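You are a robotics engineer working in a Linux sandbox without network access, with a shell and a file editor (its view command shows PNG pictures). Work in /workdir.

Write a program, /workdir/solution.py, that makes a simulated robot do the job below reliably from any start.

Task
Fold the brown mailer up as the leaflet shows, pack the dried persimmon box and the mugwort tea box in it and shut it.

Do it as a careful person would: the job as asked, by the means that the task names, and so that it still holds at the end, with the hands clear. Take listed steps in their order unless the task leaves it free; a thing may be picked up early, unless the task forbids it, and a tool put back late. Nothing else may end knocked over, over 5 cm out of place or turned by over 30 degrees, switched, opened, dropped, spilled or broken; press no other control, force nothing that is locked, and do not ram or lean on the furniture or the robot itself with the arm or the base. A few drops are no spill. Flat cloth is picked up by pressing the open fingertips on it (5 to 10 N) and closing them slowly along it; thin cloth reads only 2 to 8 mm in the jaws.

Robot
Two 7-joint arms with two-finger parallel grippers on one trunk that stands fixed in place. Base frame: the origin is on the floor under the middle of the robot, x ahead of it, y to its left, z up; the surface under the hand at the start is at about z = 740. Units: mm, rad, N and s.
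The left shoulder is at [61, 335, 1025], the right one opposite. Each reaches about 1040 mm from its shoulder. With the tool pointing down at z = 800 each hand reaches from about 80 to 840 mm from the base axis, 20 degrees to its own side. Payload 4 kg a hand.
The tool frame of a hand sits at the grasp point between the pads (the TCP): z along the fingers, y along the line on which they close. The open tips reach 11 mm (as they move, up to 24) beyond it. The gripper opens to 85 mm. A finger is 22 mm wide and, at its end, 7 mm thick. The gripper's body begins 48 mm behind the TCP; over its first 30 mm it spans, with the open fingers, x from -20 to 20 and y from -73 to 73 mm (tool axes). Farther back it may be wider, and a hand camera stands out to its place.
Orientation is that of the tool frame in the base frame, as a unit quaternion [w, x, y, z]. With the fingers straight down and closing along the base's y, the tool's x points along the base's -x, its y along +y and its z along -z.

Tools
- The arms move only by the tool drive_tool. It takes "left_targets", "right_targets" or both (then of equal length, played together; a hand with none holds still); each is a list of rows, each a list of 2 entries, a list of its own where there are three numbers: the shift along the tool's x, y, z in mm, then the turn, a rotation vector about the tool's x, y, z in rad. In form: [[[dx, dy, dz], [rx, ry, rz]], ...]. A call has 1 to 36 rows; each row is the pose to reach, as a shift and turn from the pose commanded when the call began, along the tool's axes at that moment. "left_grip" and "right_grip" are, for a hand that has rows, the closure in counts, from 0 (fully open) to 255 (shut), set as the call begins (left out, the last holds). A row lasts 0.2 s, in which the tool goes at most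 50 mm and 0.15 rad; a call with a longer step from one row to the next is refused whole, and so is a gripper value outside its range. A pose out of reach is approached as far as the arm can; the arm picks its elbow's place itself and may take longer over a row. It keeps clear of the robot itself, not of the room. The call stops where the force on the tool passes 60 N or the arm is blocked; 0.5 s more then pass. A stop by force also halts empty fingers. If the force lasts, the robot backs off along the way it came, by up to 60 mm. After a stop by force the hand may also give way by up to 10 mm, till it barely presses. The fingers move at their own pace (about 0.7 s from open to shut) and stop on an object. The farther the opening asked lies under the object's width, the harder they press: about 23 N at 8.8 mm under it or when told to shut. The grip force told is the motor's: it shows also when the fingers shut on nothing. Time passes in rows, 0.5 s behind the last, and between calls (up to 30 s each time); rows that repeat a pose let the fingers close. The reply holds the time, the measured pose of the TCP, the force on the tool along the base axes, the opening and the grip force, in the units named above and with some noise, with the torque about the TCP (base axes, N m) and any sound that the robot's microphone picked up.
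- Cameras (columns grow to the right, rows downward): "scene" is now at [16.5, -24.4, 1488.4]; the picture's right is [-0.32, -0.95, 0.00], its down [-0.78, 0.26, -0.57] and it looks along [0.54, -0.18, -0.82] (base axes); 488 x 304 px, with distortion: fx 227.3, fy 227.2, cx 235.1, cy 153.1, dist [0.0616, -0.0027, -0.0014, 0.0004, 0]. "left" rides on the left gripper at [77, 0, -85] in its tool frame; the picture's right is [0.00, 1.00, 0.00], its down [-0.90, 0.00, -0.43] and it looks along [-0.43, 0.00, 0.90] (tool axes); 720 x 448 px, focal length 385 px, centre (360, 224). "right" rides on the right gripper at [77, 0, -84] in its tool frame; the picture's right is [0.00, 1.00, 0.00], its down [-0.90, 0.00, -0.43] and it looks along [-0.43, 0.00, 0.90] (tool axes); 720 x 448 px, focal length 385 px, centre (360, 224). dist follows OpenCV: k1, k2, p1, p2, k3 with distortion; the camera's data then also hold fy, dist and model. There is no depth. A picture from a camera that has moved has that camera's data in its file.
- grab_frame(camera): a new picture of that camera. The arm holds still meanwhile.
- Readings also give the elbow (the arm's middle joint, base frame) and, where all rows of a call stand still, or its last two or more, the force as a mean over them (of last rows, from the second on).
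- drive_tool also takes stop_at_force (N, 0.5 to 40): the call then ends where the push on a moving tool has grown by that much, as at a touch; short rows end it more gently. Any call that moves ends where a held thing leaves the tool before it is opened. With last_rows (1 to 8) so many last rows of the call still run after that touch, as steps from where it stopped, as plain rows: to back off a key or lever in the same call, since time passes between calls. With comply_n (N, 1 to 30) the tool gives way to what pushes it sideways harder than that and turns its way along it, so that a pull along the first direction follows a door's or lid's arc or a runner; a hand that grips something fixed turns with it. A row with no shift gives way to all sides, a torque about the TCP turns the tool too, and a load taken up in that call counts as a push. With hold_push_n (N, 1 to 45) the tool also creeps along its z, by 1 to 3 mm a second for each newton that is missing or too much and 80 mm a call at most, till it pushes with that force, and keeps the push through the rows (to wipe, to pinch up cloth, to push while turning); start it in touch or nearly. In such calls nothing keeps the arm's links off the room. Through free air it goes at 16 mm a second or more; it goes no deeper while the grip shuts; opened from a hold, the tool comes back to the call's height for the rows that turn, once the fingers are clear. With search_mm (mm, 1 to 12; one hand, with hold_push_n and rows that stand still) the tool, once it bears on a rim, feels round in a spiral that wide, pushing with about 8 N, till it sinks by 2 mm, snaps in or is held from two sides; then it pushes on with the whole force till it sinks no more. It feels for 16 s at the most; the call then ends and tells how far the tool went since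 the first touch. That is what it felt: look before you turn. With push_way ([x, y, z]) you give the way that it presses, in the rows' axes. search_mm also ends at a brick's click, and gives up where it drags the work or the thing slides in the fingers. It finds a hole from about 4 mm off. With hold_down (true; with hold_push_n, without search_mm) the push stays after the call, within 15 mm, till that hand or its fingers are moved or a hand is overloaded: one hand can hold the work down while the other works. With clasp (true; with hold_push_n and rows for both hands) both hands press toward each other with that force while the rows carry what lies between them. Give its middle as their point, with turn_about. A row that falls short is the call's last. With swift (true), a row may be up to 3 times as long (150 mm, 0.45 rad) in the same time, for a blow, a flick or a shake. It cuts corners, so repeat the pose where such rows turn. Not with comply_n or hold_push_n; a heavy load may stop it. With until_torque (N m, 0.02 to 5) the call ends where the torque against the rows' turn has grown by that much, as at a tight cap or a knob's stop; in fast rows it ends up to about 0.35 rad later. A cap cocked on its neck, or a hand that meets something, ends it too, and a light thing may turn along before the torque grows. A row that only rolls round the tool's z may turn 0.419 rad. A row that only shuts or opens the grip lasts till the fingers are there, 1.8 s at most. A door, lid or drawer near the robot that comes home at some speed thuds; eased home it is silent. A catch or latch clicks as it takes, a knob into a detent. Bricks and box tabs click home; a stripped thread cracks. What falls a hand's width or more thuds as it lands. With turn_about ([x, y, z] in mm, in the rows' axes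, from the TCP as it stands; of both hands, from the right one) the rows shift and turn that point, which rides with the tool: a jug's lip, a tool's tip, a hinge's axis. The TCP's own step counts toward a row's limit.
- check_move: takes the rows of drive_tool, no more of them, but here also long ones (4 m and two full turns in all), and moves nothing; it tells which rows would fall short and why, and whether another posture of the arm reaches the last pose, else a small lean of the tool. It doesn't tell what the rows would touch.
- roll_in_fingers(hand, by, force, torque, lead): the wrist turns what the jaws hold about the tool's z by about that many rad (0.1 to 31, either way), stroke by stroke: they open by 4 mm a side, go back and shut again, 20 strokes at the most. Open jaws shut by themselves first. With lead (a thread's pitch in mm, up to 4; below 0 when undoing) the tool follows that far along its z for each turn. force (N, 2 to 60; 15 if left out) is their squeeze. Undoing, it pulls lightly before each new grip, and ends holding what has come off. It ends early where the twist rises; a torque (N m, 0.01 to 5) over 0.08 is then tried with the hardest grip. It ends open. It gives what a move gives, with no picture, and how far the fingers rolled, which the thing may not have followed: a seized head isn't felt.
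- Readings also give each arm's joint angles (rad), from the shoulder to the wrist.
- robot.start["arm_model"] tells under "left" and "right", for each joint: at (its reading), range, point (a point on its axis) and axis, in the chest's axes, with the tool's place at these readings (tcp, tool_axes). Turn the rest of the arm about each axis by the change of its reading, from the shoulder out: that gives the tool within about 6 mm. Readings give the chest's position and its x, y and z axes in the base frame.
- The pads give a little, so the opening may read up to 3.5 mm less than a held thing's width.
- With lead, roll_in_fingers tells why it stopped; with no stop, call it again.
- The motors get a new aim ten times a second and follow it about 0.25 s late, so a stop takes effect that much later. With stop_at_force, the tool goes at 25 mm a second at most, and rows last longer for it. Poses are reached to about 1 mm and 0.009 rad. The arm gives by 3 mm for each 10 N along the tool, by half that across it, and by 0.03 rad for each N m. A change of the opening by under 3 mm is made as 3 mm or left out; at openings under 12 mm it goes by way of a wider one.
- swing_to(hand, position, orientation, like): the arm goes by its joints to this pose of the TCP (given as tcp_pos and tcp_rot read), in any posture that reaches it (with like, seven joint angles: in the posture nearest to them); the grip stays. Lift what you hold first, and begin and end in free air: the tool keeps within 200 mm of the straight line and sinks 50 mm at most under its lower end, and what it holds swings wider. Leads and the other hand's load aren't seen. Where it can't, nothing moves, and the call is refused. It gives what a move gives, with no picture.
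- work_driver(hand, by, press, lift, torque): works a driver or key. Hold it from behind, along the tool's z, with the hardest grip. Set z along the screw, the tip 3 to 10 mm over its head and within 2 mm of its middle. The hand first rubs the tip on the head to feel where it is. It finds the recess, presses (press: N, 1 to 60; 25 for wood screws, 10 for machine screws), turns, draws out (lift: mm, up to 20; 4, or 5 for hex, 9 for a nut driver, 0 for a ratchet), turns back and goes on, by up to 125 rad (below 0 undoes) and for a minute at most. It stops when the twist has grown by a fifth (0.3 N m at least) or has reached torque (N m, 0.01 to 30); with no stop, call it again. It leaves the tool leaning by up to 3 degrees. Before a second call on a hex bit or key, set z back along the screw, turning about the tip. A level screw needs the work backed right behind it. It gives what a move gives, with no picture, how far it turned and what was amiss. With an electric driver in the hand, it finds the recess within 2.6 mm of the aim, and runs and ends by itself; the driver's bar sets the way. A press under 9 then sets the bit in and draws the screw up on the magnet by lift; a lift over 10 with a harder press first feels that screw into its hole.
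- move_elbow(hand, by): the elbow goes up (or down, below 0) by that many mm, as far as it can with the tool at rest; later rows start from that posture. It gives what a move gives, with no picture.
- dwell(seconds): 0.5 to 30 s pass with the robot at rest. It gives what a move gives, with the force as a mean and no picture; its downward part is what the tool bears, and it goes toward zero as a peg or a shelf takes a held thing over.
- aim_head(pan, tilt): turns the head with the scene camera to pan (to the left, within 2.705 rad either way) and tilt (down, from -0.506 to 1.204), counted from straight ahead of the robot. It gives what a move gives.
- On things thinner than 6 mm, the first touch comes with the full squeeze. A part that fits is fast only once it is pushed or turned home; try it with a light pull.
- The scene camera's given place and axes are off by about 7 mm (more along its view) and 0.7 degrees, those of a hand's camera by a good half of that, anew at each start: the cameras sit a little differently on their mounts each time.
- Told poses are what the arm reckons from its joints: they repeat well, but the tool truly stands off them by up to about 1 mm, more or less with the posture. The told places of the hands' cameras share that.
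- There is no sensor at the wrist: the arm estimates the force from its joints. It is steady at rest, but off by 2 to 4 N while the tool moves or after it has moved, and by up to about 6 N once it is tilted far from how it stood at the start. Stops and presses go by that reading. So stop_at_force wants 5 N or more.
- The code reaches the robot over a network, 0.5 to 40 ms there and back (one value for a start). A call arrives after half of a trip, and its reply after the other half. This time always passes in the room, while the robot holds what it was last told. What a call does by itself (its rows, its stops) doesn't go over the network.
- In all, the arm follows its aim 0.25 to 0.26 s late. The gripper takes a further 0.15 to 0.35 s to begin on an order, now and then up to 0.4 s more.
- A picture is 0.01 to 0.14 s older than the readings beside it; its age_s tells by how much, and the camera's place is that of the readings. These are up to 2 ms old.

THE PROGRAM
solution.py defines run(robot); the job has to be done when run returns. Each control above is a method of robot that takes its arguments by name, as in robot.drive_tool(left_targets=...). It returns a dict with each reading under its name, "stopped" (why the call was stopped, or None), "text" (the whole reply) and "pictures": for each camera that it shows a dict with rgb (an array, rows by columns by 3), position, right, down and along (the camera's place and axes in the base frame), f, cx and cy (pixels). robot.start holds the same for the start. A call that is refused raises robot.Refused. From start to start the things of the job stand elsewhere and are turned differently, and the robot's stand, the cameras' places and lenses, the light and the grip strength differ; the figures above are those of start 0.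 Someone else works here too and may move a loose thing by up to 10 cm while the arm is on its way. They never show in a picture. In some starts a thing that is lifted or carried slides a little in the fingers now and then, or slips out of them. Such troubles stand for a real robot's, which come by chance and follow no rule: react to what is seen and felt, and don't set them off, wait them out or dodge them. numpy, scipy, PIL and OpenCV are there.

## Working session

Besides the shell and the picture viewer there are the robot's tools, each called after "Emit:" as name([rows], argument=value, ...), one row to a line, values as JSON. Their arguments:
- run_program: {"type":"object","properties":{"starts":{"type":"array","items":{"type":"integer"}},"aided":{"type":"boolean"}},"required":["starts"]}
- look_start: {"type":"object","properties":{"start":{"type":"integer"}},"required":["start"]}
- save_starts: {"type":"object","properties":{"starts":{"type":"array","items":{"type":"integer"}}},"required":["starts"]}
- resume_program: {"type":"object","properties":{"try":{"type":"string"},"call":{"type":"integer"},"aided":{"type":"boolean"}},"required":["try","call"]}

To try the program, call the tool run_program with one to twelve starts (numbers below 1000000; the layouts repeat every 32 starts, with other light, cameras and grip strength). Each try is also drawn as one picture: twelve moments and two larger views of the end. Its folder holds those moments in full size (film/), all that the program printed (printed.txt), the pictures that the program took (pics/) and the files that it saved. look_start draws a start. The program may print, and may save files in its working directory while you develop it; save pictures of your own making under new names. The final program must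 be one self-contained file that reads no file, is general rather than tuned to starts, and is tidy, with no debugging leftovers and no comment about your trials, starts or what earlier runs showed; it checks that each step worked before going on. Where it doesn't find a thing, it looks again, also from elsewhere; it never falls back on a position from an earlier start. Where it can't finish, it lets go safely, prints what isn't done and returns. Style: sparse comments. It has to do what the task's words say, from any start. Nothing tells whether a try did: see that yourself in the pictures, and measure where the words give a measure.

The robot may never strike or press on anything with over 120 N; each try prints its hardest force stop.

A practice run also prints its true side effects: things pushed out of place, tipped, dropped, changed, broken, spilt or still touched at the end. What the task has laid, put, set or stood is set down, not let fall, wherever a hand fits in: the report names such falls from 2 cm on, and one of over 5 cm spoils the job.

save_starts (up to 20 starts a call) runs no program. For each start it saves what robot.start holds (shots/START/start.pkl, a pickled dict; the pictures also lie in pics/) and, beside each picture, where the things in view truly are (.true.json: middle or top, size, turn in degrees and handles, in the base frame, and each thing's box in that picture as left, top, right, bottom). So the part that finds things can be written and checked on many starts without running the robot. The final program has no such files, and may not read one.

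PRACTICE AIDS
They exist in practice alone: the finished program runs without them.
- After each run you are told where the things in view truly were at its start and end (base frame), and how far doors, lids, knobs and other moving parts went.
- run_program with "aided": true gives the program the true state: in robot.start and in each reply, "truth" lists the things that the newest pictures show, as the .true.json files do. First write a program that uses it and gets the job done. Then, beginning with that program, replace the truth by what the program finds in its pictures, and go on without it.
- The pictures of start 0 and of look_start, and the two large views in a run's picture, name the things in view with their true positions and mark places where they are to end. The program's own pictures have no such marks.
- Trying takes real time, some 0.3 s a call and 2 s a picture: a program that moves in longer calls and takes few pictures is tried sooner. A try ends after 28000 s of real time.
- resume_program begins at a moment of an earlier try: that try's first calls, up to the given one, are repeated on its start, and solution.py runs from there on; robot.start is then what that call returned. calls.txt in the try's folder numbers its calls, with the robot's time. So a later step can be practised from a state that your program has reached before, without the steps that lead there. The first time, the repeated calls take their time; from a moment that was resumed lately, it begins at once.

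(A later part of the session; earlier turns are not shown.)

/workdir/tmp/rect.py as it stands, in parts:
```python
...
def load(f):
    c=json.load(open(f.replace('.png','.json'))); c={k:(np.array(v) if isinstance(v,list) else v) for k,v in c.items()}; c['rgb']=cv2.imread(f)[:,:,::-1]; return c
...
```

```bash
cd /workdir; cat src/kin0.py; cat tmp/geom.py; cat tmp/p1.py; cat tmp/mock.py; cat tmp/rect.py
```

```text
ARM_MODEL={'left': {'at': [0.2248, 0.6154, -0.47962, 1.15262, 0.2721, 1.43449, 2.47627], 'range': [[-3.05433, 3.05433], [-2.19911, 2.19911], [-3.05433, 3.05433], [0.03491, 2.53073], [-3.05433, 3.05433], [-2.04204, 2.04204], [-3.05433, 3.05433]], 'point': [[60.0, 330.0, -128.4], [61.2, 335.2, 0.0], [181.0, 314.4, 171.8], [295.8, 282.3, 345.3], [454.8, 150.0, 318.5], [537.3, 85.2, 304.1], [537.1, 85.1, 136.6]], 'axis': [[0.0, 0.0, -1.0], [0.2229, 0.9748, 0.0], [0.5628, -0.1287, 0.8165], [0.5651, 0.7809, -0.2664], [0.7799, -0.6109, -0.1364], [0.6166, 0.7872, -0.0001], [-0.0006, 0.0003, -1.0]], 'slides': [False, False, False, False, False, False, False], 'tcp': [537.0, 85.1, -5.4], 'tool_axes': [[-1.0, -0.0009, 0.0006], [-0.0009, 1.0, 0.0003], [-0.0006, 0.0003, -1.0]]}, 'right': {'at': [-0.62169, 0.58695, -1.33849, 1.47585, 0.57002, 1.5221, 2.43805], 'range': [[-3.05433, 3.05433], [-2.19911, 2.19911], [-3.05433, 3.05433], [0.03491, 2.53073], [-3.05433, 3.05433], [-2.04204, 2.04204], [-3.05433, 3.05433]], 'point': [[60.0, -330.0, -128.4], [56.9, -334.4, 0.0], [147.9, -407.4, 175.2], [239.3, -471.1, 353.8], [394.7, -332.3, 347.2], [475.4, -263.8, 342.1], [475.3, -263.6, 174.6]], 'axis': [[0.0, 0.0, 1.0], [0.5825, 0.8129, 0.0], [-0.4502, 0.3226, -0.8326], [-0.5245, 0.6591, 0.539], [-0.762, -0.6458, 0.0481], [-0.6465, 0.7629, 0.0001], [-0.0005, -0.0005, 1.0]], 'slides':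 [False, False, False, False, False, False, False], 'tcp': [475.4, -263.5, 32.6], 'tool_axes': [[-1.0, 0.0005, -0.0005], [0.0005, 1.0, 0.0005], [0.0005, 0.0005, -1.0]]}}
class Arm:
    def __init__(s,m,chest=(0,0,1024.7)):
        s.q0=np.array(m['at']); s.lim=np.array(m['range']); s.pt=np.array(m['point'])+chest
        s.ax=np.array([unit(a) for a in m['axis']]); s.tcp=np.array(m['tcp'])+chest
        s.R0=Rot.from_matrix(np.array(m['tool_axes']).T).as_matrix()
        s.K=np.array([[[0,-a[2],a[1]],[a[2],0,-a[0]],[-a[1],a[0],0]] for a in s.ax]); s.K2=s.K@s.K
    def fk(s,q):
        R=np.eye(3); t=np.zeros(3); P=np.zeros((7,3)); A=np.zeros((7,3))
        d=q-s.q0; M=np.eye(3)+np.sin(d)[:,None,None]*s.K+(1-np.cos(d))[:,None,None]*s.K2
        for i in range(7):
            P[i]=R@s.pt[i]+t; A[i]=R@s.ax[i]; R=R@M[i]; t=P[i]-R@s.pt[i]
        return R@s.tcp+t,R@s.R0,P,A
    def ik(s,p,R,q,iters=60,ease=0.0):
        q=np.array(q,float); mid=s.lim.mean(1); half=(s.lim[:,1]-s.lim[:,0])/2
        for k in range(iters):
            pp,RR,P,A=s.fk(q); e=np.r_[(p-pp)/300,lg(R@RR.T)]
            if np.linalg.norm(e)<1e-4 and (not ease or k>iters-20): break
            J=np.vstack([np.cross(A,pp-P).T/300,A.T]); Ji=J.T@np.linalg.inv(J@J.T+1e-4*np.eye(6))
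            dq=Ji@e
            if ease and k<iters-20: dq-=ease*(np.eye(7)-Ji@J)@(((q-mid)/half)**5)
            q=np.clip(q+dq*min(1,0.4/np.abs(dq).max()),s.lim[:,0],s.lim[:,1])
        return q,np.linalg.norm(e)*300
    def margin(s,q): return np.minimum(q-s.lim[:,0],s.lim[:,1]-q)
    def best(s,p,R,seed):
        out=[]
        for j7 in(-2,0,2):
            q=np.array(seed,float); q[6]=j7
            q,e=s.ik(p,R,q,60,0.3); out.append((e>1,-min(s.margin(q).min(),0.5)+0.05*np.abs(q-seed)[:6].sum(),q))
        out.sort(key=lambda o:o[:2]); return out[0][2],not out[0][0]
SEED={'left':V(-0.28,0.6,-0.5,1.4,0.2,1.3,0),'right':V(-0.16,0.6,-0.5,1.4,0.2,1.3,0)}
"""Offline clearance checker, box frame (X to the lid, Y left, z from the table)."""
import numpy as np, cv2, functools
from scipy.spatial import cKDTree
exec(open('/workdir/src/core0.py').read()); exec(open('/workdir/src/kin0.py').read())
np.set_printoptions(precision=2,suppress=True,linewidth=160)
def rect(x0,x1,y0,y1): return [(x0,y0),(x1,y0),(x1,y1),(x0,y1)]
PAN={'floor':(None,None,None,rect(-59,59,-98.3,98.3)),
 'fw':('floor',(-59,0),(0,1,0),rect(-121.5,-59,-95,95)),
 'bw':('floor',(59,0),(0,-1,0),rect(59,122.4,-95,95)),
 'lid':('bw',(122.4,0),(0,-1,0),rect(122.4,237,-87,87)),
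 'tf':('lid',(237,0),(0,-1,0),[(237,-82.5),(272,-82.5),(287,-76),(293.5,-61),(293.5,61),(287,76),(272,82.5),(237,82.5)])}
for n,s in(('l',1),('r',-1)):
    m=lambda P:[(x,y*s) for x,y in P][::s]
    ear=[(61.5,95),(120,95),(118,126),(107,147.5),(61.5,147.5)]
    PAN[n+'be']=('bw',(0,95*s),(s,0,0),m(ear)); PAN[n+'fe']=('fw',(0,95*s),(s,0,0),m([(-x,y) for x,y in ear][::-1]))
    PAN[n+'lw']=('lid',(0,87*s),(s,0,0),m([(124.4,87),(229,87),(211,141.5),(173,141.5),(152,128),(137,115),(127,100)]))
    PAN[n+'ow']=('floor',(0,98.3*s),(s,0,0),m(rect(-59,59,98.3,161.3)))
    PAN[n+'wt']=(n+'ow',(0,161.3*s),(s,0,0),m(rect(-56,56,161.3,168.2)))
    PAN[n+'iw']=(n+'wt',(0,168.2*s),(s,0,0),m([(-56,168.2),(56,168.2),(53,231),(-53,231)]))
def frames(A):
    T={}
    for n,(par,p,ax,poly) in PAN.items():
        if par is None: T[n]=(np.eye(3),np.zeros(3)); continue
        R=rv(np.array(ax)*np.radians(A.get(n,0))); p=V(*p,1.3); R0,t0=T[par]; T[n]=(R0@R,R0@(p-R@p)+t0)
    return T
def where(A,n,p): R,t=frames(A)[n]; return R@np.array(p,float)+t
def sdf(P,R,t,poly):
    Q=(P-t)@R; a=np.array(poly,float); e=np.roll(a,-1,0)-a; d=Q[:,None,:2]-a
    h=np.clip((d*e).sum(-1)/(e*e).sum(-1),0,1); dist=np.linalg.norm(d-h[...,None]*e,axis=-1).min(1)
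    ins=((e[:,0]*d[...,1]-e[:,1]*d[...,0])>=0).all(1); dist[ins]*=-1; dz=np.abs(Q[:,2]-1.3)-1.3
    return np.hypot(np.maximum(dist,0),np.maximum(dz,0))+np.minimum(np.maximum(dist,dz),0)
def boxpts(c,h,R=np.eye(3),st=3):
    g=[np.linspace(-x,x,max(2,int(np.ceil(2*x/st))+1)) for x in h]; P=np.stack(np.meshgrid(*g,indexing='ij'),-1).reshape(-1,3)
    P=P[(np.abs(P)>=np.array(h)-1e-6).any(1)]; return P@R.T+c
def bar(a,b,r,hx,st=4):
    a,b=V(0,*a),V(0,*b); z=unit(b-a); return boxpts((a+b)/2,(hx,r,np.linalg.norm(b-a)/2+r*0.6),np.column_stack([[1,0,0],np.cross(z,[1,0,0]),z]),st)
def cyl(r,z0,z1,st=8):
    a=np.linspace(0,2*np.pi,int(2*np.pi*r/st),endpoint=False); return np.array([(r*np.cos(t),r*np.sin(t),z) for z in np.arange(z0,z1-1,-st) for t in a])
@functools.lru_cache(None)
def hand(w):
    T=tip_len(w); y=w/2; out={}
    kn=V(y+25.5,T-51); drv=V(30.6,-83.3); D=np.linalg.norm(kn-drv); r0,r1=32.1,50.0
    a=(r0*r0-r1*r1+D*D)/(2*D); u=(kn-drv)/D; el=drv+a*u+np.sqrt(max(0,r0*r0-a*a))*V(u[1],-u[0])
    for s,n in((1,'+'),(-1,'-')):
        M=V(1,s,1)
        out['pad'+n]=boxpts(V(0,y+3.6,T-18.75),(11,3.6,18.75),st=2.5)*M
        out['back'+n]=np.vstack([boxpts(V(0,y+10,T-24),(7.5,3.5,16)),bar((y+7.5,T-44.5),kn,5.5,13.5)])*M
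        out['link'+n]=np.vstack([bar(kn,el,5.5,13.5),bar(el,drv,6,7),bar((y+7.5,T-44.5),(13.2,-77),6,13.5),bar(((y+20.7)/2,(T-121.5)/2),(13.2,-77),6,19.5)])*M
    out['palm']=np.vstack([boxpts(V(0,0,-60),(15,25,12),st=5),boxpts(V(0,0,-86),(15,42,14),st=5)])
    out['base']=cyl(38,-100,-150,6); out['block']=boxpts(V(-45,0,-104),(12,21,22),st=5)
    out['cam']=np.vstack([boxpts(V(82,0,-97),(12,13,12),rv([0,-0.44,0]),4),boxpts(V(55,0,-110),(20,8,5),rv([0,-0.44,0]),5)])
    out['wrist']=np.vstack([cyl(46,-150,-340,12),boxpts(V(55,0,-172),(17,47,22),st=10)])
    return out
def world(pose,w): return {k:v@pose[1].T+pose[0] for k,v in hand(round(w)).items()}
def clear(pose,w,A,lim=8,table=True,skip=()):
    T=frames(A); W=world(pose,w); out=[]
    for k,P in W.items():
        if table and P[:,2].min()<lim: out.append((P[:,2].min(),k,'table'))
        lo,hi=P.min(0)-lim,P.max(0)+lim
        for n,(R,t) in T.items():
            if n!='floor' and abs(R[2,2]-1)<1e-9 and abs(t[2])<1e-9: continue
            C=np.c_[PAN[n][3],np.full(len(PAN[n][3]),1.3)]@R.T+t
            if (C.min(0)>hi).any() or (C.max(0)<lo).any(): continue
            d=sdf(P,R,t,PAN[n][3]).min()
            if d<lim: out.append((d,k,n))
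    return sorted(o for o in out if not any(o[1].startswith(a) and (b=='*' or o[2]==b) for a,b in skip))
def show(c): return ' '.join(f'{k}/{n}:{d:.0f}' for d,k,n in c)
def apart(p1,w1,p2,w2):
    a=np.vstack(list(world(p1,w1).values()))[::3]; b=np.vstack(list(world(p2,w2).values()))[::3]; return cKDTree(a).query(b)[0].min()
ARMS={h:Arm(ARM_MODEL[h]) for h in HANDS}
def draw(scenes,fn='/workdir/tmp/a.png',views=((0,0),(90,0),(0,90)),s=0.9,half=230):
    rows=[]
    for A,hands in scenes:
        row=[]
        for az,el in views:
            f=V(cosd(az)*cosd(el),sind(az)*cosd(el),-sind(el)); r=V(sind(az),-cosd(az),0); u=np.cross(r,f); c=V(20,0,120 if el<60 else 0)
            H=int(2*half*s*(0.75 if el<60 else 0.75)); im=np.full((H,int(2*half*s),3),255,np.uint8)
            px=lambda P:np.c_[(P-c)@r*s+half*s,H/2-(P-c)@u*s].round().astype(np.int32)
            for n,(R,t) in frames(A).items():
                C=np.c_[PAN[n][3],np.full(len(PAN[n][3]),1.3)]@R.T+t; cv2.polylines(im,[px(C)],True,(0,100,200),1,cv2.LINE_AA)
            for i,(pose,w) in enumerate(hands):
                for k,P in world(pose,w).items():
                    q=px(P); cv2.polylines(im,[cv2.convexHull(q)],True,[(180,0,0),(0,130,0)][i],1,cv2.LINE_AA)
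            row.append(im)
        rows.append(np.hstack(row))
    cv2.imwrite(fn,np.vstack(rows))
exec(open('/workdir/tmp/geom.py').read())
def at(P,R,loc): return np.array(P,float)-R@np.array(loc,float),R
def way(az,el): return V(cosd(az)*cosd(el),sind(az)*cosd(el),-sind(el))
UP=V(0,0,1)
def track(h,poses,O,q=None):
    out=[]
    for p,R in poses:
        if q is None: q,ok=ARMS[h].best(p+O,R,SEED[h]); e=0 if ok else 9
        else: q,e=ARMS[h].ik(p+O,R,q)
        m=ARMS[h].margin(q); out.append(f"{'FAIL ' if e>1 else ''}{m.min():.2f}@{m.argmin()+1} {q}")
    return out
if __name__=='__main__':
    hold=at([-35,75,2.6],aim(way(-70,38),UP),[-11,0,24.2])
    P=[]
    for th,lid,phi in((0,0,42),(15,0,35),(30,0,25),(60,0,10),(90,0,5),(112,0,5),(133,0,5),(133,-15,5)):
        A={'bw':th,'rlw':phi,'lid':lid}; R,t=frames(A)['rlw']
        pose=at(R@V(190,-122,1.3)+t,R@aim([0,1,0],[-1,0,0]),[0,0,24.2]); P.append(pose)
        print(th,'R',show(clear(pose,2.6,A,15,skip=[('pad','rlw'),('back','rlw')])),'| L',show(clear(hold,0,A,25,skip=[('pad','*'),('back','*')])),round(apart(pose,2.6,hold,0)))
    for O in(V(511,0,740),V(561,-60,740)):
        print(*track('right',P,O),sep='\n'); print(track('left',[hold],O))
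    draw([(A,[(pose,2.6),(hold,0)])])
import sys,pickle,numpy as np,json,runpy
np.set_printoptions(precision=2,suppress=True,linewidth=150)
G={}; exec(open('/workdir/src/core0.py').read(),G); exec(open('/workdir/src/kin0.py').read(),G)
class Mock:
    class Refused(Exception): pass
    def __init__(s,n):
        s.start=pickle.load(open(f'/workdir/shots/{n}/start.pkl','rb')); th={}
        for c in ('scene','left','right'):
            for t in json.load(open(f'/workdir/shots/{n}/pics/000_{c}.true.json'))['things']: th[t['name']]=t
        s.start['truth']=list(th.values()); s.A={h:G['Arm'](G['ARM_MODEL'][h]) for h in('left','right')}
        s.q={h:np.array(s.start[h+'_joint angles']) for h in s.A}; s.n=0; s.t=0
        s.c={h:(np.array(s.start[h+'_tcp_pos']),G['q2R'](s.start['%s_tcp_rot'%h])) for h in s.A}; s.o={h:85. for h in s.A}
    def reply(s):
        d=dict(s.start); d['text']=''; d['time']=round(s.t,1); s.n+=1
        for h in s.A: d[h+'_tcp_pos']=s.c[h][0].tolist(); d[h+'_tcp_rot']=G['R2q'](s.c[h][1]); d[h+'_joint angles']=s.q[h].tolist(); d[h+'_opening']=s.o[h]
        return d
    def drive_tool(s,**k):
        for h in s.A:
            if h+'_grip' in k: s.o[h]=85*(1-k[h+'_grip']/255)
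            p0,R0=s.c[h]; worst=(9,0)
            for d,w in k.get(h+'_targets',[]):
                s.c[h]=(p0+R0@d,R0@G['rv'](w)); s.q[h],e=s.A[h].ik(*s.c[h],s.q[h]); m=s.A[h].margin(s.q[h])
                worst=min(worst,(m.min() if e<1 else -1,int(m.argmin())+1))
            if worst[0]<0.12: print('!!! call',s.n+1,h,'margin %.2f joint %d'%worst,s.c[h][0],s.q[h],file=sys.stderr)
        return s.reply()
    def swing_to(s,hand,position,orientation,like=None):
        s.c[hand]=(np.array(position),G['q2R'](orientation)); s.q[hand],e=s.A[hand].ik(*s.c[hand],like if like else s.q[hand])
        if e>1: print('!!! swing',hand,position,file=sys.stderr)
        return s.reply()
    def __getattr__(s,n): return lambda **k:s.reply()
if __name__=='__main__': runpy.run_path('/workdir/solution.py')['run'](Mock(int(sys.argv[1])))
import cv2,numpy as np,glob,json
def load(f):
    c=json.load(open(f.replace('.png','.json'))); c={k:(np.array(v) if isinstance(v,list) else v) for k,v in c.items()}; c['rgb']=cv2.imread(f)[:,:,::-1]; return c
def proj(c,P):
    d=P-c['position']; z=d@c['along']; x=d@c['right']/z; y=d@c['down']/z
    if 'dist' in c:
        k1,k2,p1,p2,k3=c['dist']; r=x*x+y*y; g=1+k1*r+k2*r*r+k3*r**3
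        x,y=x*g+2*p1*x*y+p2*(r+2*x*x),y*g+p1*(r+2*y*y)+2*p2*x*y
    return np.stack([c['cx']+c['f']*x,c['cy']+c.get('fy',c['f'])*y],-1)
def rect(c,o,yaw,xr,yr,s=2,z=742.6):
    X,Y=np.meshgrid(np.arange(xr[1],xr[0],-1/s),np.arange(yr[1],yr[0],-1/s),indexing='ij')
    a=np.radians(yaw); P=np.stack([o[0]+np.cos(a)*X-np.sin(a)*Y,o[1]+np.sin(a)*X+np.cos(a)*Y,X*0+z],-1)
    uv=proj(c,P).astype(np.float32)-0.5
    return cv2.remap(np.ascontiguousarray(c['rgb'][:,:,::-1]),uv[...,0],uv[...,1],cv2.INTER_CUBIC)
```

View /workdir/start0/pics/000_scene.png

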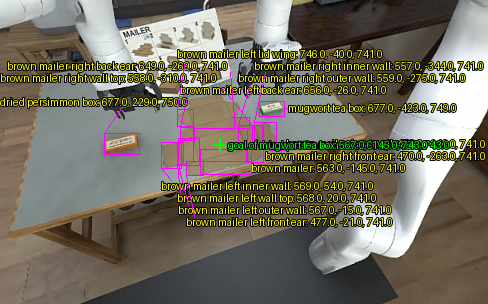

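```bash
cd /workdir; cat solution.py | sed -n '/^def run/,$p'; ls runs/015_start14 runs/013_start14 tmp; cat shots/0/pics/000_scene.true.json | head -c 5000
```

```text
def run(robot):
    b=Bot(robot); F=Frame(562,-63,0)
    RL=aim([0,0,-1],[1,0,0]); RR=aim([0.6,0,-1],[1,0,1]); Y=-70
    b.move(right=[F.tip([-90,Y,45],RR)],step=10)
    for T in(0,5,10,20,30,30,60,60):
        b.move(right=[F.tip([-45,Y,42],RR),F.tip([-33,Y,38],RR)],step=15); a=now(b.last,'front wall'); t=b.last['time']
        while T>0: b.last=robot.dwell(seconds=min(T,30)); T-=30
        t=b.last['time']-t
        b.move(right=[F.tip([-45,Y,42],RR),F.tip([-90,Y,45],RR)],step=15); print(a,round(t),now(b.last,'front wall'))
    for k in range(3): b.last=robot.dwell(seconds=30); print(now(b.last,'front wall'))
runs/013_start14:
calls.txt
film
film.png
pics
printed.txt
solution.py

runs/015_start14:
calls.txt
film
film.png
printed.txt
solution.py

tmp:
a.png
b.png
geo.py
geom.py
k.py
lib0.py
mock.py
p1.py
rect.py
sc0.png
sc1.png
sum.py
{"time_s": 0.0, "things": [{"name": "brown mailer", "centre": [563.0, -145.0, 741.0], "size": [196.0, 118.0, 3.0], "yaw": -92.0, "tilt": 0, "foot_top_z": [740.0, 743.0], "box": [193, 128, 247, 161]}, {"name": "dried persimmon box", "centre": [677.0, 229.0, 750.0], "size": [120.0, 55.0, 20.0], "yaw": -89.0, "tilt": 0, "foot_top_z": [740.0, 760.0], "box": [104, 133, 139, 154]}, {"name": "brown mailer inside", "top": [567.0, -145.0, 743.0], "size": [152.0, 91.0], "yaw": -92.0}, {"name": "mugwort tea box", "centre": [677.0, -423.0, 749.0], "size": [100.0, 50.0, 18.0], "yaw": -91.0, "tilt": 0, "foot_top_z": [740.0, 758.0], "box": [259, 101, 284, 116]}, {"name": "brown mailer left inner wall", "centre": [569.0, 54.0, 741.0], "handles": [[570.0, 77.0, 741.0]], "moves": "turns", "axis":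 [1.0, -0.03, 0.0], "pivot": [568.0, 23.0, 741.0], "now": 0.0, "shut_open": [90.0, 0.0], "box": [161, 142, 181, 168]}, {"name": "brown mailer left wall top", "centre": [568.0, 20.0, 741.0], "moves": "turns", "axis": [1.0, -0.03, 0.0], "pivot": [568.0, 16.0, 741.0], "now": 0.0, "shut_open": [90.0, 0.0], "box": [177, 142, 183, 164]}, {"name": "brown mailer left outer wall", "centre": [567.0, -15.0, 741.0], "moves": "turns", "axis": [1.0, -0.03, 0.0], "pivot": [566.0, -47.0, 741.0], "now": -0.0, "shut_open": [90.0, 0.0], "box": [178, 138, 199, 165]}, {"name": "brown mailer left front ear", "centre": [477.0, -21.0, 741.0], "handles": [[482.0, -1.0, 741.0]], "moves": "turns", "axis": [1.0, -0.03, 0.0], "pivot": [475.0, -47.0, 741.0], "now": -0.0, "shut_open": [90.0, 0.0], "box": [186, 161, 203, 175]}, {"name": "brown mailer right front ear", "centre": [470.0, -263.0, 741.0], "handles": [[474.0, -284.0, 741.0]], "moves": "turns", "axis": [-1.0, 0.03, 0.0], "pivot": [469.0, -237.0, 741.0], "now": -0.0, "shut_open": [90.0, 0.0], "box": [246, 147, 263, 162]}, {"name": "brown mailer left back ear", "centre": [656.0, -26.0, 741.0], "handles": [[652.0, -6.0, 741.0]], "moves": "turns", "axis": [1.0, -0.03, 0.0], "pivot": [657.0, -53.0, 741.0], "now": 0.0, "shut_open": [90.0, 0.0], "box": [180, 127, 194, 140]}, {"name": "brown mailer right outer wall", "centre": [559.0, -275.0, 741.0], "moves": "turns", "axis": [-1.0, 0.03, 0.0], "pivot": [560.0, -243.0, 741.0], "now": -0.0, "shut_open": [90.0, 0.0], "box": [238, 125, 262, 149]}, {"name": "brown mailer right wall top", "centre": [558.0, -310.0, 741.0], "moves": "turns", "axis": [-1.0, 0.03, 0.0], "pivot": [558.0, -306.0, 741.0], "now": 0.0, "shut_open": [90.0, 0.0], "box": [252, 125, 263, 145]}, {"name": "brown mailer right inner wall",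 "centre": [557.0, -344.0, 741.0], "handles": [[556.0, -367.0, 741.0]], "moves": "turns", "axis": [-1.0, 0.03, 0.0], "pivot": [558.0, -313.0, 741.0], "now": 0.0, "shut_open": [90.0, 0.0], "box": [254, 122, 276, 145]}, {"name": "brown mailer front wall", "centre": [473.0, -142.0, 741.0], "moves": "turns", "axis": [0.03, 1.0, 0.0], "pivot": [504.0, -143.0, 741.0], "now": 0.0, "shut_open": [90.0, 0.0], "box": [200, 149, 251, 174]}, {"name": "brown mailer right back ear", "centre": [649.0, -269.0, 741.0], "handles": [[644.0, -289.0, 741.0]], "moves": "turns", "axis": [-1.0, 0.03, 0.0], "pivot": [651.0, -243.0, 741.0], "now": 0.0, "shut_open": [90.0, 0.0], "box": [234, 117, 249, 128]}, {"name": "brown mailer left lid wing", "centre": [746.0, -40.0, 741.0], "handles": [[759.0, -18.0, 741.0]], "moves": "turns", "axis": [1.0, -0.03, 0.0], "pivot": [743.0, -63.0, 741.0], "now": 0.0, "shut_open": [90.0, 0.0], "box": [177, 109, 193, 126]}]}
```

```bash
cd /workdir; sed -n '/^def run/,$p' runs/013_start14/solution.py; cut -c1-150 runs/013_start14/calls.txt | head -40; cut -c1-220 runs/013_start14/printed.txt | head -40; cat tmp/sum.py; python3 - <<E
import json
for n in range(32):
    t={x['name']:x for x in json.load(open(f'/workdir/shots/{n}/pics/000_scene.true.json'))['things']}
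    g=lambda k:(t[k]['centre'][:2],t[k]['yaw']) if k in t else None
    print(n,g('brown mailer'),g('dried persimmon box'),g('mugwort tea box'))
E
```

```text
def run(robot):
    b=Bot(robot); F=true_frame(robot.start)
    RL=aim([0,0,-1],[1,0,0]); RR=aim([0.6,0,-1],[1,0,1])
    b.go('left',V(450,300,1000))
    fly(b,'right',*F.tip([-200,-70,150],RR))
    fly(b,'left',*F.tip([50,20,120],RL,85))
    b.move(left=[F.tip([50,20,10],RL,85)],right=[F.tip([-215,-70,60],RR)],grips={'right':255})
    b.move(left=[F.tip([50,20,-10],RL,85)],step=10)
    for x in(30,0,-15): b.move(left=[F.tip([x,20,-10],RL,85)],step=10); brief(b,F,'left','drag',85)
    b.move(left=[F.tip([-12,20,10],RL,85)]); F=true_frame(b.last); print(F.o,F.yaw)
    if F.o[0]>560: return
    b.move(left=[F.tip([15,50,10],RL,85)]);b.move(left=[F.tip([15,50,-15],RL,85)],step=5)
    Y=-70
    b.move(right=[F.tip([-150,Y,-22],RR),F.tip([-118,Y,-22],RR)],step=10); brief(b,F,'right','under')
    for z in(-10,0,10,20):
        b.move(right=[F.tip([-118+(z+22)/2,Y,z],RR)],step=3); brief(b,F,'right','z%d'%z)
    b.move(right=[F.tip([-140,Y,1],RR)],step=8); brief(b,F,'right','rel')
    b.move(right=[F.tip([-140,Y,-22],RR),F.tip([-118,Y,-22],RR),F.tip([-97,Y,20],RR),F.tip([-80,Y,30],RR)],step=5); brief(b,F,'right','up')
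    b.move(right=[F.tip([-68,Y,40],RR)],step=5); brief(b,F,'right','90')
    b.move(right=[F.tip([-90,Y,20],RR),F.tip([-140,Y,10],RR)],step=8); brief(b,F,'right','rel')
    b.last=robot.dwell(seconds=10); brief(b,F,'right','rel')
    b.move(right=[F.tip([-90,Y,20],RR),F.tip([-70,Y,40],RR),F.tip([-45,Y,42],RR)],step=5); brief(b,F,'right','115')
    b.move(right=[F.tip([-140,Y,30],RR)],step=8); brief(b,F,'right','rel')
    b.last=robot.dwell(seconds=10); brief(b,F,'right','rel')
    b.move(right=[F.tip([-70,Y,40],RR),F.tip([-45,Y,42],RR),F.tip([-30,Y,36],RR)],step=5); brief(b,F,'right','135')
    b.move(right=[F.tip([-45,Y,42],RR),F.tip([-140,Y,30],RR)],step=8); brief(b,F,'right','rel')
    b.last=robot.dwell(seconds=10); brief(b,F,'right','rel')
    b.pic('scene')
1 1.2 s drive_tool
2 14.7 s swing_to
3 25.4 s swing_to
4 27.2 s drive_tool
5 28.1 s drive_tool
6 29.0 s drive_tool
7 30.1 s drive_tool
8 31.0 s drive_tool
9 31.8 s drive_tool
10 32.5 s drive_tool
11 34.0 s drive_tool
12 37.2 s drive_tool
13 38.7 s drive_tool
14 40.0 s drive_tool
15 41.3 s drive_tool
16 42.6 s drive_tool
17 44.3 s drive_tool
18 49.6 s drive_tool
19 51.0 s drive_tool
20 53.7 s drive_tool
21 64.2 s dwell
22 69.3 s drive_tool
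23 72.2 s drive_tool
24 82.7 s dwell
25 88.2 s drive_tool
26 91.7 s drive_tool
27 102.2 s dwell
28 102.2 s grab_frame
drag t29.0 [36.2, 19.5, 1.5] e [6.0, -0.7, 11.5] F [3.6, 0.8, 11.0]  M[598.0, -61.0, 741.0] -93.0 0  
drag t30.1 [6.0, 20.2, 0.6] e [5.9, -0.1, 10.6] F [2.4, 0.9, 11.2]  M[571.0, -60.0, 741.0] -92.0 0  
drag t31.0 [-8.2, 20.0, 0.3] e [6.6, -0.4, 10.3] F [3.1, -0.2, 10.3]  M[558.0, -61.0, 741.0] -91.0 0  
[556. -60. 740.] -1.0
under t37.2 [-119.8, -69.8, -22.2] e [-1.7, 0.3, -0.2] F [-3.3, -0.9, 0.6] fw=1 M[557.0, -61.0, 741.0] -91.0 0  
z-10 t38.7 [-116.1, -71.3, -12.0] e [-4.0, -1.2, -2.0] F [-5.6, -3.3, -2.5] fw=10 M[559.0, -62.0, 741.0] -91.0 0  
z0 t40.0 [-111.8, -71.7, -2.3] e [-4.6, -1.6, -2.2] F [-6.9, -3.6, -2.7] fw=19 M[561.0, -62.0, 741.0] -90.0 0  
z10 t41.3 [-106.2, -71.1, 8.4] e [-4.1, -1.0, -1.6] F [-6.1, -3.3, -1.8] fw=31 M[561.0, -62.0, 741.0] -90.0 0  
z20 t42.6 [-99.1, -70.5, 18.4] e [-2.0, -0.4, -1.6] F [-1.3, -1.4, -3.1] fw=42 M[561.0, -62.0, 741.0] -90.0 0  
rel t44.3 [-141.1, -69.3, 1.7] e [-1.0, 0.7, 0.7] F [0.3, -1.4, 0.4] fw=18 M[561.0, -62.0, 741.0] -90.0 0  
up t49.6 [-83.8, -69.3, 29.5] e [-3.6, 0.8, -0.5] F [-7.5, -1.2, -0.7] fw=60 M[561.0, -62.0, 741.0] -90.0 0  
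90 t51.0 [-71.0, -69.4, 37.9] e [-2.8, 0.6, -2.1] F [-4.9, -1.0, 0.0] fw=79 M[562.0, -62.0, 741.0] -90.0 0  
rel t53.7 [-140.8, -69.3, 10.6] e [-0.8, 0.7, 0.5] F [1.0, -0.7, -0.4] fw=38 M[562.0, -62.0, 741.0] -90.0 0  
rel t64.2 [-141.0, -69.4, 10.3] e [-0.9, 0.6, 0.3] F [1.1, -0.6, -0.1] fw=38 M[562.0, -62.0, 741.0] -90.0 0  
115 t69.3 [-47.5, -69.0, 42.0] e [-2.4, 1.0, 0.0] F [-4.8, -1.0, -1.2] fw=108 M[562.0, -62.0, 741.0] -90.0 0  
rel t72.2 [-141.2, -70.0, 30.4] e [-1.2, 0.0, 0.3] F [0.5, -1.0, 1.3] fw=53 M[562.0, -62.0, 741.0] -90.0 0  
rel t82.7 [-140.8, -70.0, 30.4] e [-0.8, 0.0, 0.4] F [0.5, -1.1, 1.4] fw=53 M[562.0, -63.0, 741.0] -90.0 0  
135 t88.2 [-32.2, -68.8, 36.2] e [-2.1, 1.1, 0.2] F [-4.8, -0.3, -0.1] fw=127 M[562.0, -63.0, 741.0] -90.0 0  
rel t91.7 [-141.0, -69.7, 29.8] e [-1.0, 0.3, -0.2] F [-0.2, -0.4, 0.2] fw=63 M[562.0, -63.0, 741.0] -90.0 0  
rel t102.2 [-140.9, -69.6, 30.1] e [-0.8, 0.4, 0.1] F [-0.4, -0.3, 0.7] fw=63 M[562.0, -63.0, 741.0] -90.0 0  
import json,glob,pickle,cv2,numpy as np
for s in range(32):
    th={}
    for c in ('scene','left','right'):
        for t in json.load(open(f'shots/{s}/pics/000_{c}.true.json'))['things']:
            th[t['name']]=t
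    out=[]
    for n,t in th.items():
        if 'moves' not in t and 'centre' in t: out.append(f"{n[:9]} {[int(x) for x in t['centre']]} {[int(x) for x in t['size']]} {t['yaw']}")
    print(s,' | '.join(sorted(out)))
ims=[cv2.imread(f'shots/{s}/pics/000_scene.png') for s in range(32)]
print(set(i.shape for i in ims))
ims=[cv2.resize(i,(488,304)) for i in ims]
for k in range(2):
    cv2.imwrite(f'tmp/sc{k}.png',np.vstack([np.hstack(ims[k*16+r*4:k*16+r*4+4]) for r in range(4)]))
0 ([563.0, -145.0], -92.0) ([677.0, 229.0], -89.0) ([677.0, -423.0], -91.0)
1 ([608.0, 72.0], -121.0) ([676.0, 381.0], -89.0) ([678.0, -265.0], -93.0)
2 ([534.0, -104.0], -72.0) ([680.0, 245.0], -90.0) ([680.0, -425.0], -90.0)
3 ([618.0, -201.0], -72.0) ([730.0, 195.0], -90.0) ([730.0, -475.0], -90.0)
4 ([569.0, -169.0], -45.0) ([643.0, 215.0], -99.0) ([680.0, -475.0], -90.0)
5 ([561.0, 10.0], -129.0) ([649.0, 379.0], -88.0) ([677.0, -316.0], -91.0)
6 ([598.0, -186.0], -99.0) ([730.0, 195.0], -90.0) ([730.0, -475.0], -90.0)
7 ([552.0, 25.0], -105.0) ([680.0, 295.0], -90.0) ([680.0, -375.0], -90.0)
8 ([622.0, -70.0], -85.0) ([680.0, 295.0], -90.0) ([680.0, -375.0], -90.0)
9 ([579.0, -48.0], -100.0) ([648.0, 324.0], -92.0) ([680.0, -375.0], -90.0)
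10 ([559.0, -21.0], -74.0) ([647.0, 331.0], -82.0) ([676.0, -372.0], -86.0)
11 ([606.0, -101.0], -72.0) ([730.0, 245.0], -90.0) ([730.0, -425.0], -90.0)
12 ([559.0, -45.0], -124.0) ([678.0, 280.0], -89.0) ([679.0, -375.0], -91.0)
13 ([582.0, -53.0], -91.0) ([680.0, 295.0], -90.0) ([677.0, -338.0], -88.0)
14 ([610.0, -60.0], -93.0) ([730.0, 345.0], -90.0) ([730.0, -325.0], -90.0)
15 ([574.0, -31.0], -96.0) ([680.0, 245.0], -90.0) ([680.0, -425.0], -90.0)
16 ([595.0, -3.0], -111.0) ([725.0, 272.0], -90.0) ([730.0, -375.0], -90.0)
17 ([544.0, -140.0], -115.0) ([680.0, 195.0], -90.0) ([680.0, -475.0], -90.0)
18 ([564.0, -23.0], -121.0) ([645.0, 326.0], -95.0) ([678.0, -372.0], -88.0)
19 ([540.0, -86.0], -61.0) ([680.0, 295.0], -90.0) ([677.0, -364.0], -92.0)
20 ([618.0, 30.0], -102.0) ([725.0, 336.0], -87.0) ([730.0, -325.0], -90.0)
21 ([586.0, -184.0], -77.0) ([730.0, 195.0], -90.0) ([730.0, -475.0], -90.0)
22 ([555.0, -88.0], -89.0) ([680.0, 295.0], -90.0) ([680.0, -375.0], -90.0)
23 ([568.0, -170.0], -110.0) ([680.0, 195.0], -90.0) ([680.0, -475.0], -90.0)
24 ([565.0, -83.0], -106.0) ([644.0, 328.0], -95.0) ([676.0, -358.0], -93.0)
25 ([602.0, 36.0], -115.0) ([680.0, 395.0], -90.0) ([677.0, -261.0], -94.0)
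26 ([600.0, -165.0], -87.0) ([730.0, 228.0], -90.0) ([730.0, -425.0], -90.0)
27 ([607.0, -15.0], -99.0) ([703.0, 323.0], -90.0) ([730.0, -375.0], -90.0)
28 ([545.0, -153.0], -102.0) ([680.0, 245.0], -90.0) ([680.0, -425.0], -90.0)
29 ([594.0, -39.0], -69.0) ([641.0, 375.0], -89.0) ([680.0, -325.0], -90.0)
30 ([568.0, -63.0], -68.0) ([648.0, 320.0], -93.0) ([676.0, -355.0], -86.0)
31 ([612.0, -33.0], -111.0) ([680.0, 295.0], -90.0) ([680.0, -375.0], -90.0)
```

```bash
cd /workdir; for i in 008 009 010 011; do echo == $i; sed -n '/^def run/,$p' runs/${i}_start13/solution.py | head -30; cut -c1-200 runs/${i}_start13/printed.txt | head -14; done
```

```text
== 008
def run(robot):
    b=Bot(robot); F=true_frame(robot.start)
    RL=aim([0,0,-1],[1,0,0])
    b.go('left',V(450,350,1000))
    fly(b,'right',*F.tip([-145,-30,150],DOWN))
    fly(b,'left',*F.tip([40,20,120],RL,85))
    b.move(left=[F.tip([40,20,10],RL,85)],right=[F.tip([-145,-30,30],DOWN)],grips={'right':255}); b.log('c')
    for z in(2,-2,-6,-10): b.move(left=[F.tip([40,20,z],RL,85)],step=5); b.log('hold')
    for push,st in((3,2),(6,2),(6,8),(9,4)):
        b.move(right=[F.tip([-140,-30,30],DOWN),F.tip([-140,-30,8],DOWN)])
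        b.move(right=[F.tip([-140,-30,0],DOWN)],step=3)
        b.move(right=[F.tip([-132.5+push,-30,0],DOWN)],step=2); b.log('edge'); print(F.loc(b,'right'),now(b.last,'front wall'))
        r=62.5-push
        b.move(right=[F.tip([-70-r*cosd(a),-30,62*sind(a)],DOWN) for a in(7,14)],step=st); b.log('up');print(F.loc(b,'right'),now(b.last,'front wall'),ang(b.last))
        if now(b.last,'front wall')>8: break
    b.pic('right')
    for a in (30,45,60):
        b.move(right=[F.tip([-59-r*cosd(a)-11,-30,62*sind(a)-a/10],DOWN)],step=5); b.log('a%d'%a); print(ang(b.last))
    b.move(right=[F.tip([-59-11-1.3,-30,48],DOWN)],step=3); b.log('90'); print(ang(b.last))
    b.move(right=[F.tip([-135,-30,48],DOWN)],step=5); b.log('rel'); print(ang(b.last))
    robot.dwell(seconds=20); b.pic('scene'); b.last=robot.dwell(seconds=1); print(ang(b.last))
c t16.7 | l [622.2 -33.6 760.8] e[-0.1 0.1 -0.4] a0.3 F[-2.1 -1.7 1.2] o85.2 | r [436.4 -80.4 794.3] e[-0.1 0.1 0.1] a0.2 F[-0.4 0.9 1.3] o0.0 
hold t17.6 | l [622.2 -33.7 753.2] e[-0.1 0.0 0.0] a0.3 F[-1.0 -1.6 1.6] o85.2 | r [436.4 -80.4 794.5] e[-0.1 0.1 0.3] a0.2 F[-0.5 0.9 1.3] o0.0 
hold t18.4 | l [622.4 -33.8 752.9] e[0.1 -0.1 3.7] a0.2 F[-2.8 -0.8 6.8] o85.2 | r [436.3 -80.4 794.5] e[-0.2 0.1 0.3] a0.2 F[-0.4 0.9 1.2] o0.0 
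hold t19.1 | l [623.0 -34.5 753.2] e[0.7 -0.8 8.0] a0.2 F[-3.3 0.7 12.6] o85.7 | r [436.2 -80.4 794.5] e[-0.3 0.1 0.3] a0.2 F[-0.4 1.0 1.3] o0.0 
hold t19.8 | l [623.0 -34.5 753.1] e[0.7 -0.8 11.9] a0.2 F[-5.0 1.5 17.7] o85.7 | r [436.1 -80.4 794.6] e[-0.4 0.1 0.4] a0.2 F[-0.5 0.9 1.2] o0.0 
edge t23.5 | l [623.7 -34.6 753.0] e[1.4 -0.9 11.8] a0.3 F[-4.0 1.3 17.1] o85.7 | r [450.8 -80.8 764.1] e[-1.2 -0.1 -0.1] a0.1 F[-2.0 0.0 1.9] o0.0 
[-1.30694383e+02 -3.01339514e+01 -1.16732325e-01] -0.0
up t25.7 | l [623.9 -34.6 752.9] e[1.6 -0.9 11.7] a0.4 F[-4.0 1.3 17.3] o85.7 | r [453.7 -80.5 779.4] e[-0.1 0.3 0.2] a0.3 F[0.6 -0.9 0.9] o0.0 
[-127.70320106  -29.78246929   15.1834614 ] 1.2 fw=1 M[583.0, -53.0, 741.0] -91.0 0
edge t29.6 | l [624.9 -34.4 752.6] e[2.6 -0.7 11.4] a0.5 F[-3.8 1.2 15.7] o85.7 | r [452.5 -80.9 764.3] e[-2.5 -0.1 0.1] a0.4 F[-5.0 -1.4 2.1] o0.0 
[-1.29089201e+02 -3.02537086e+01  8.36066911e-02] 0.5
up t31.8 | l [625.2 -34.5 752.6] e[2.9 -0.8 11.4] a0.5 F[-3.6 0.9 15.4] o85.7 | r [456.4 -80.5 778.9] e[-0.3 0.3 -0.3] a0.2 F[-0.4 0.2 0.5] o0.0 
[-125.05204174  -29.73580577   14.68331611] 1.1 fw=1 M[585.0, -54.0, 741.0] -90.0 0
edge t35.7 | l [625.2 -34.5 752.6] e[2.9 -0.8 11.4] a0.5 F[-3.3 0.8 15.0] o85.7 | r [452.8 -80.5 764.2] e[-2.2 0.3 -0.0] a0.3 F[-3.1 -2.1 2.0] o0.0 
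== 009
def run(robot):
    b=Bot(robot); F=true_frame(robot.start)
    RL=aim([0,0,-1],[1,0,0])
    b.go('left',V(450,350,1000))
    fly(b,'right',*F.tip([-145,-30,150],DOWN))
    fly(b,'left',*F.tip([50,30,120],RL,85))
    b.move(left=[F.tip([50,30,10],RL,85)],right=[F.tip([-145,-30,30],DOWN)],grips={'right':255})
    b.move(left=[F.tip([50,30,-18],RL,85)],step=5); b.log('hold')
    b.move(right=[F.tip([-140,-30,8],DOWN)])
    b.move(right=[F.tip([-140,-30,0],DOWN)],step=3)
    b.move(right=[F.tip([-124,-30,0],DOWN)],step=2); brief(b,F,'right','edge'); b.pic('right')
    for z in(1,2,3,4,5,6):
        b.move(right=[F.tip([-124,-30,z],DOWN)]); brief(b,F,'right','z%d'%z,0,now(b.last,'front wall'))
    b.move(right=[F.tip([-145,-30,60],DOWN)],grips={'right':0})
    R=Ry(-4)@Rz(90)@DOWN
    def T(x,z): return F.tip(V(x,-30,z)+Ry(-4)@V(42.6,0,0),R,85)
    b.move(right=[T(-132,40)]); b.move(right=[T(-132,0)],step=5); b.move(right=[T(-111,0)],step=2); brief(b,F,'right','edge2',85); b.pic('right')
    for z in(1,2,3,4,5,6,8,12):
        b.move(right=[T(-111,z)]); brief(b,F,'right','z%d'%z,85,now(b.last,'front wall'))
    b.move(right=[T(-140,30),F.tip([-230,-30,60],DOWN)],grips={'right':255})
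    b.move(left=[F.tip([50,30,-6],RL,85),F.tip([-25,30,-6],RL,85)],step=10); brief(b,F,'left','drag',85)
    b.move(left=[F.tip([-25,30,10],RL,85)]); b.pic('scene'); F=true_frame(b.last); print(F.o,F.yaw)
    b.move(left=[F.tip([50,30,10],RL,85)]);b.move(left=[F.tip([50,30,-18],RL,85)],step=5)
    b.move(right=[F.tip([-145,-30,30],DOWN),F.tip([-145,-30,-20],DOWN)])
    b.move(right=[F.tip([-126,-30,-20],DOWN)],step=2); brief(b,F,'right','edge3'); b.pic('right')
    for z in(-18,-16,-14,-12,-8,-4,0):
        b.move(right=[F.tip([-126,-30,z],DOWN)]); brief(b,F,'right','z%d'%z,0,now(b.last,'front wall'))
hold t18.2 | l [634.5 -25.4 752.9] e[2.0 -1.5 19.7] a0.7 F[-10.8 5.9 26.6] o85.7 | r [435.9 -80.3 794.5] e[-0.6 0.2 0.3] a0.1 F[-0.4 1.1 0.6] o0.0 
edge t22.4 [-128.7, -30.3, 0.2] e [-4.5, -0.3, 0.2] F [-6.1, 0.1, 3.0]  M[585.0, -54.0, 741.0] -91.0 0  
z1 t23.2 [-128.4, -30.5, 0.4] e [-4.2, -0.5, -0.6] F [-5.2, 0.3, 1.6]  M[585.0, -54.0, 741.0] -91.0 0 0.1 
z2 t23.9 [-128.0, -30.5, 1.0] e [-3.8, -0.4, -1.0] F [-4.8, -0.3, 1.2] fw=1 M[585.0, -54.0, 741.0] -91.0 0 0.8 
z3 t24.6 [-128.0, -30.4, 1.8] e [-3.8, -0.3, -1.2] F [-5.2, 0.3, 0.1] fw=1 M[585.0, -54.0, 741.0] -91.0 0 1.4 
z4 t25.3 [-128.3, -30.5, 2.4] e [-4.1, -0.4, -1.6] F [-5.1, -0.3, -0.6] fw=2 M[585.0, -54.0, 741.0] -91.0 0 2.0 
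z5 t26.1 [-127.9, -30.5, 3.2] e [-3.7, -0.4, -1.8] F [-5.5, 0.6, -0.3] fw=3 M[585.0, -54.0, 742.0] -91.0 0 2.9 
z6 t26.8 [-127.9, -30.5, 4.2] e [-3.7, -0.4, -1.8] F [-5.5, 0.6, -0.7] fw=4 M[586.0, -54.0, 742.0] -91.0 0 3.7 
SHORT t31.8 | l [636.7 -26.0 752.6] e[4.2 -2.1 19.4] a0.9 F[-6.7 3.6 24.1] o86.0 | r [489.3 -81.3 795.9] e[-1.9 0.1 1.8] a3.1 F[0.2 0.8 -0.4] o84.8 right hand out of reach, approached as far as the ar
Traceback (most recent call last):
== 010
def run(robot):
    b=Bot(robot); F=true_frame(robot.start)
    RL=aim([0,0,-1],[1,0,0])
    b.go('left',V(450,350,1000))
    fly(b,'right',*F.tip([-145,-60,150],DOWN))
    fly(b,'left',*F.tip([50,50,120],RL,85))
    b.move(left=[F.tip([50,50,10],RL,85)],right=[F.tip([-145,-60,30],DOWN)],grips={'right':255})
    b.move(left=[F.tip([50,50,-18],RL,85)],step=5)
    Y=-60
    b.move(right=[F.tip([-140,Y,8],DOWN)])
    b.move(right=[F.tip([-140,Y,0],DOWN)],step=3)
    b.move(right=[F.tip([-123,Y,0],DOWN)],step=2); brief(b,F,'right','edge')
    for z in(3,6,9,12,16,20,25,30):
        b.move(right=[F.tip([-123+62.5-np.sqrt(62.5**2-z*z),Y,z],DOWN)],step=1); brief(b,F,'right','z%d'%z,0,now(b.last,'front wall'))
    b.move(right=[F.tip([-140,Y,25],DOWN)],step=5); brief(b,F,'right','rel',0,now(b.last,'front wall'))
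    b.pic('right')
    if now(b.last,'front wall')<8: return
    b.move(right=[F.tip([-140,Y,2],DOWN)],step=10)
    b.move(right=[F.tip([-126,Y,2],DOWN)],step=3)
    b.move(right=[F.tip([-120,Y,15],DOWN),F.tip([-105,Y,35],DOWN),F.tip([-95,Y,40],DOWN)],step=3); brief(b,F,'right','up')
    b.move(right=[F.tip([-140,Y,40],DOWN)],step=8); brief(b,F,'right','rel')
    b.move(right=[F.tip([-68,Y,40],DOWN)],step=5); brief(b,F,'right','90')
    b.move(right=[F.tip([-140,Y,40],DOWN)],step=8); brief(b,F,'right','rel')
    b.last=robot.dwell(seconds=10); brief(b,F,'right','rel')
    b.move(right=[F.tip([-50,Y,40],DOWN)],step=5); brief(b,F,'right','115')
    b.move(right=[F.tip([-140,Y,40],DOWN)],step=8); brief(b,F,'right','rel')
    b.last=robot.dwell(seconds=10); brief(b,F,'right','rel')
    b.pic('scene')
edge t22.5 [-127.2, -60.4, 0.2] e [-4.0, -0.2, 0.2] F [-7.1, -1.3, 3.5]  M[586.0, -54.0, 741.0] -90.0 0  
z3 t23.8 [-126.6, -60.9, 1.6] e [-3.4, -0.8, -1.4] F [-4.3, -2.1, 2.1] fw=1 M[586.0, -55.0, 742.0] -90.0 0 1.4 
z6 t25.1 [-126.1, -60.7, 4.3] e [-3.2, -0.6, -1.7] F [-2.8, -1.9, 0.4] fw=3 M[587.0, -55.0, 742.0] -90.0 0 3.4 
z9 t26.4 [-123.0, -60.3, 9.2] e [-0.7, -0.3, 0.2] F [0.2, 0.2, 0.7] fw=1 M[587.0, -55.0, 741.0] -90.0 0 1.0 
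z12 t27.8 [-121.7, -59.9, 12.6] e [0.1, 0.1, 0.6] F [1.2, 0.5, 0.1] fw=1 M[587.0, -55.0, 741.0] -90.0 0 1.0 
z16 t29.3 [-121.0, -59.7, 16.3] e [-0.2, 0.3, 0.3] F [-0.1, -0.3, 0.5] fw=1 M[587.0, -55.0, 741.0] -90.0 0 1.0 
z20 t30.8 [-120.0, -59.7, 20.1] e [-0.4, 0.3, 0.1] F [-0.9, 0.6, 1.0] fw=1 M[587.0, -55.0, 741.0] -90.0 0 1.0 
z25 t32.5 [-118.3, -59.8, 25.0] e [-0.6, 0.1, -0.0] F [0.2, 0.5, 0.6] fw=1 M[587.0, -55.0, 741.0] -90.0 0 1.0 
z30 t34.2 [-116.0, -60.0, 30.5] e [-0.7, -0.0, 0.5] F [0.0, -1.9, 2.2] fw=1 M[587.0, -55.0, 741.0] -90.0 0 1.0 
rel t36.0 [-140.2, -60.0, 25.6] e [-0.3, -0.1, 0.6] F [1.5, 0.7, 1.7] fw=1 M[587.0, -55.0, 741.0] -90.0 0 1.0 
== 011
def run(robot):
    b=Bot(robot); F=true_frame(robot.start)
    RL=aim([0,0,-1],[1,0,0]); RR=aim([1,0,-1],[1,0,1])
    b.go('left',V(450,350,1000))
    fly(b,'right',*F.tip([-200,-60,150],RR))
    fly(b,'left',*F.tip([50,50,120],RL,85))
    b.move(left=[F.tip([50,50,10],RL,85)],right=[F.tip([-220,-60,50],RR)],grips={'right':255})
    b.move(left=[F.tip([50,50,-3],RL,85),F.tip([-30,50,-3],RL,85)],step=10); brief(b,F,'left','drag',85)
    b.move(left=[F.tip([-30,50,10],RL,85)]); F=true_frame(b.last); print(F.o,F.yaw)
    b.move(left=[F.tip([40,50,10],RL,85)]);b.move(left=[F.tip([40,50,-8],RL,85)],step=5)
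    Y=-60
    b.move(right=[F.tip([-150,Y,-32],RR),F.tip([-108,Y,-32],RR)],step=10); brief(b,F,'right','under')
    for z in(-28,-24,-20,-16,-10,-4,2,10):
        b.move(right=[F.tip([-108,Y,z],RR)],step=3); brief(b,F,'right','z%d'%z,0,now(b.last,'front wall'))
    for z in(4,-4,-12,-20,-30):
        b.move(right=[F.tip([-108,Y,z],RR)],step=3); brief(b,F,'right','z%d'%z,0,now(b.last,'front wall'))
    b.move(right=[F.tip([-108,Y,10],RR),F.tip([-90,Y,30],RR)],step=5); brief(b,F,'right','up')
    b.move(right=[F.tip([-140,Y,0],RR)],step=8); brief(b,F,'right','rel')
    b.move(right=[F.tip([-90,Y,20],RR),F.tip([-68,Y,40],RR)],step=5); brief(b,F,'right','90')
    b.move(right=[F.tip([-140,Y,20],RR)],step=8); brief(b,F,'right','rel')
    b.last=robot.dwell(seconds=10); brief(b,F,'right','rel')
    b.move(right=[F.tip([-70,Y,40],RR),F.tip([-45,Y,42],RR)],step=5); brief(b,F,'right','115')
    b.move(right=[F.tip([-140,Y,40],RR)],step=8); brief(b,F,'right','rel')
    b.last=robot.dwell(seconds=10); brief(b,F,'right','rel')
    b.pic('scene')
drag t34.0 [-27.0, 49.6, 1.9] e [2.9, -0.5, 4.9] F [1.3, -0.3, 4.4]  M[530.0, -53.0, 741.0] -89.0 0  
[529. -53. 740.] 1.0
under t40.0 [-117.1, -59.5, -32.6] e [-8.8, 0.3, -0.3] F [-16.8, -1.2, 2.0]  M[530.0, -54.0, 741.0] -89.0 0  
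z-28 t41.0 [-117.2, -59.5, -32.6] e [-8.8, 0.3, -4.2] F [-15.1, 0.1, -5.3]  M[530.0, -54.0, 741.0] -89.0 0 0.1 
z-24 t41.9 [-117.4, -59.5, -30.0] e [-8.9, 0.3, -5.5] F [-13.0, -1.0, -7.7]  M[530.0, -54.0, 741.0] -89.0 0 0.1 
z-20 t42.8 [-117.4, -59.8, -26.0] e [-8.9, -0.0, -5.5] F [-13.6, -1.0, -8.5]  M[530.0, -54.0, 741.0] -89.0 0 0.1 
z-16 t43.7 [-117.3, -59.9, -21.9] e [-8.7, -0.1, -5.4] F [-15.2, -0.9, -8.9]  M[530.0, -54.0, 741.0] -89.0 0 0.1 
z-10 t44.6 [-117.1, -60.4, -16.8] e [-8.5, -0.5, -6.3] F [-14.9, -1.3, -11.3] fw=2 M[530.0, -54.0, 741.0] -89.0 0 2.2 
z-4 t45.6 [-117.3, -59.9, -11.1] e [-8.7, -0.1, -6.6] F [-15.5, -2.4, -9.5] fw=6 M[530.0, -54.0, 742.0] -89.0 0 6.0 
z2 t46.5 [-109.5, -61.5, 0.3] e [-1.3, -1.4, -1.6] F [-2.1, -2.5, -3.1] bw=2 fw=10 M[534.0, -55.0, 744.0] -87.0 3 10.2 
z10 t47.6 [-108.3, -61.2, 8.3] e [-0.2, -1.1, -1.6] F [-0.3, -2.4, -1.7] bw=5 fw=11 low=1 M[534.0, -55.0, 746.0] -87.0 5 11.2 
z4 t48.5 [-108.8, -60.7, 2.8] e [-0.7, -0.6, -1.1] F [-1.0, -2.6, -0.1] bw=3 fw=11 low=1 M[534.0, -55.0, 745.0] -87.0 3 11.2 
z-4 t49.6 [-108.9, -60.9, -0.0] e [-0.9, -0.7, 3.9] F [-3.1, -4.3, 8.5] bw=2 fw=10 low=1 M[534.0, -55.0, 744.0] -87.0 2 10.5 
z-12 t50.8 [-108.9, -60.7, -0.1] e [-1.2, -0.6, 11.5] F [-9.0, -8.7, 26.4] bw=2 fw=10 low=1 M[534.0, -55.0, 744.0] -87.0 2 10.2 
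```

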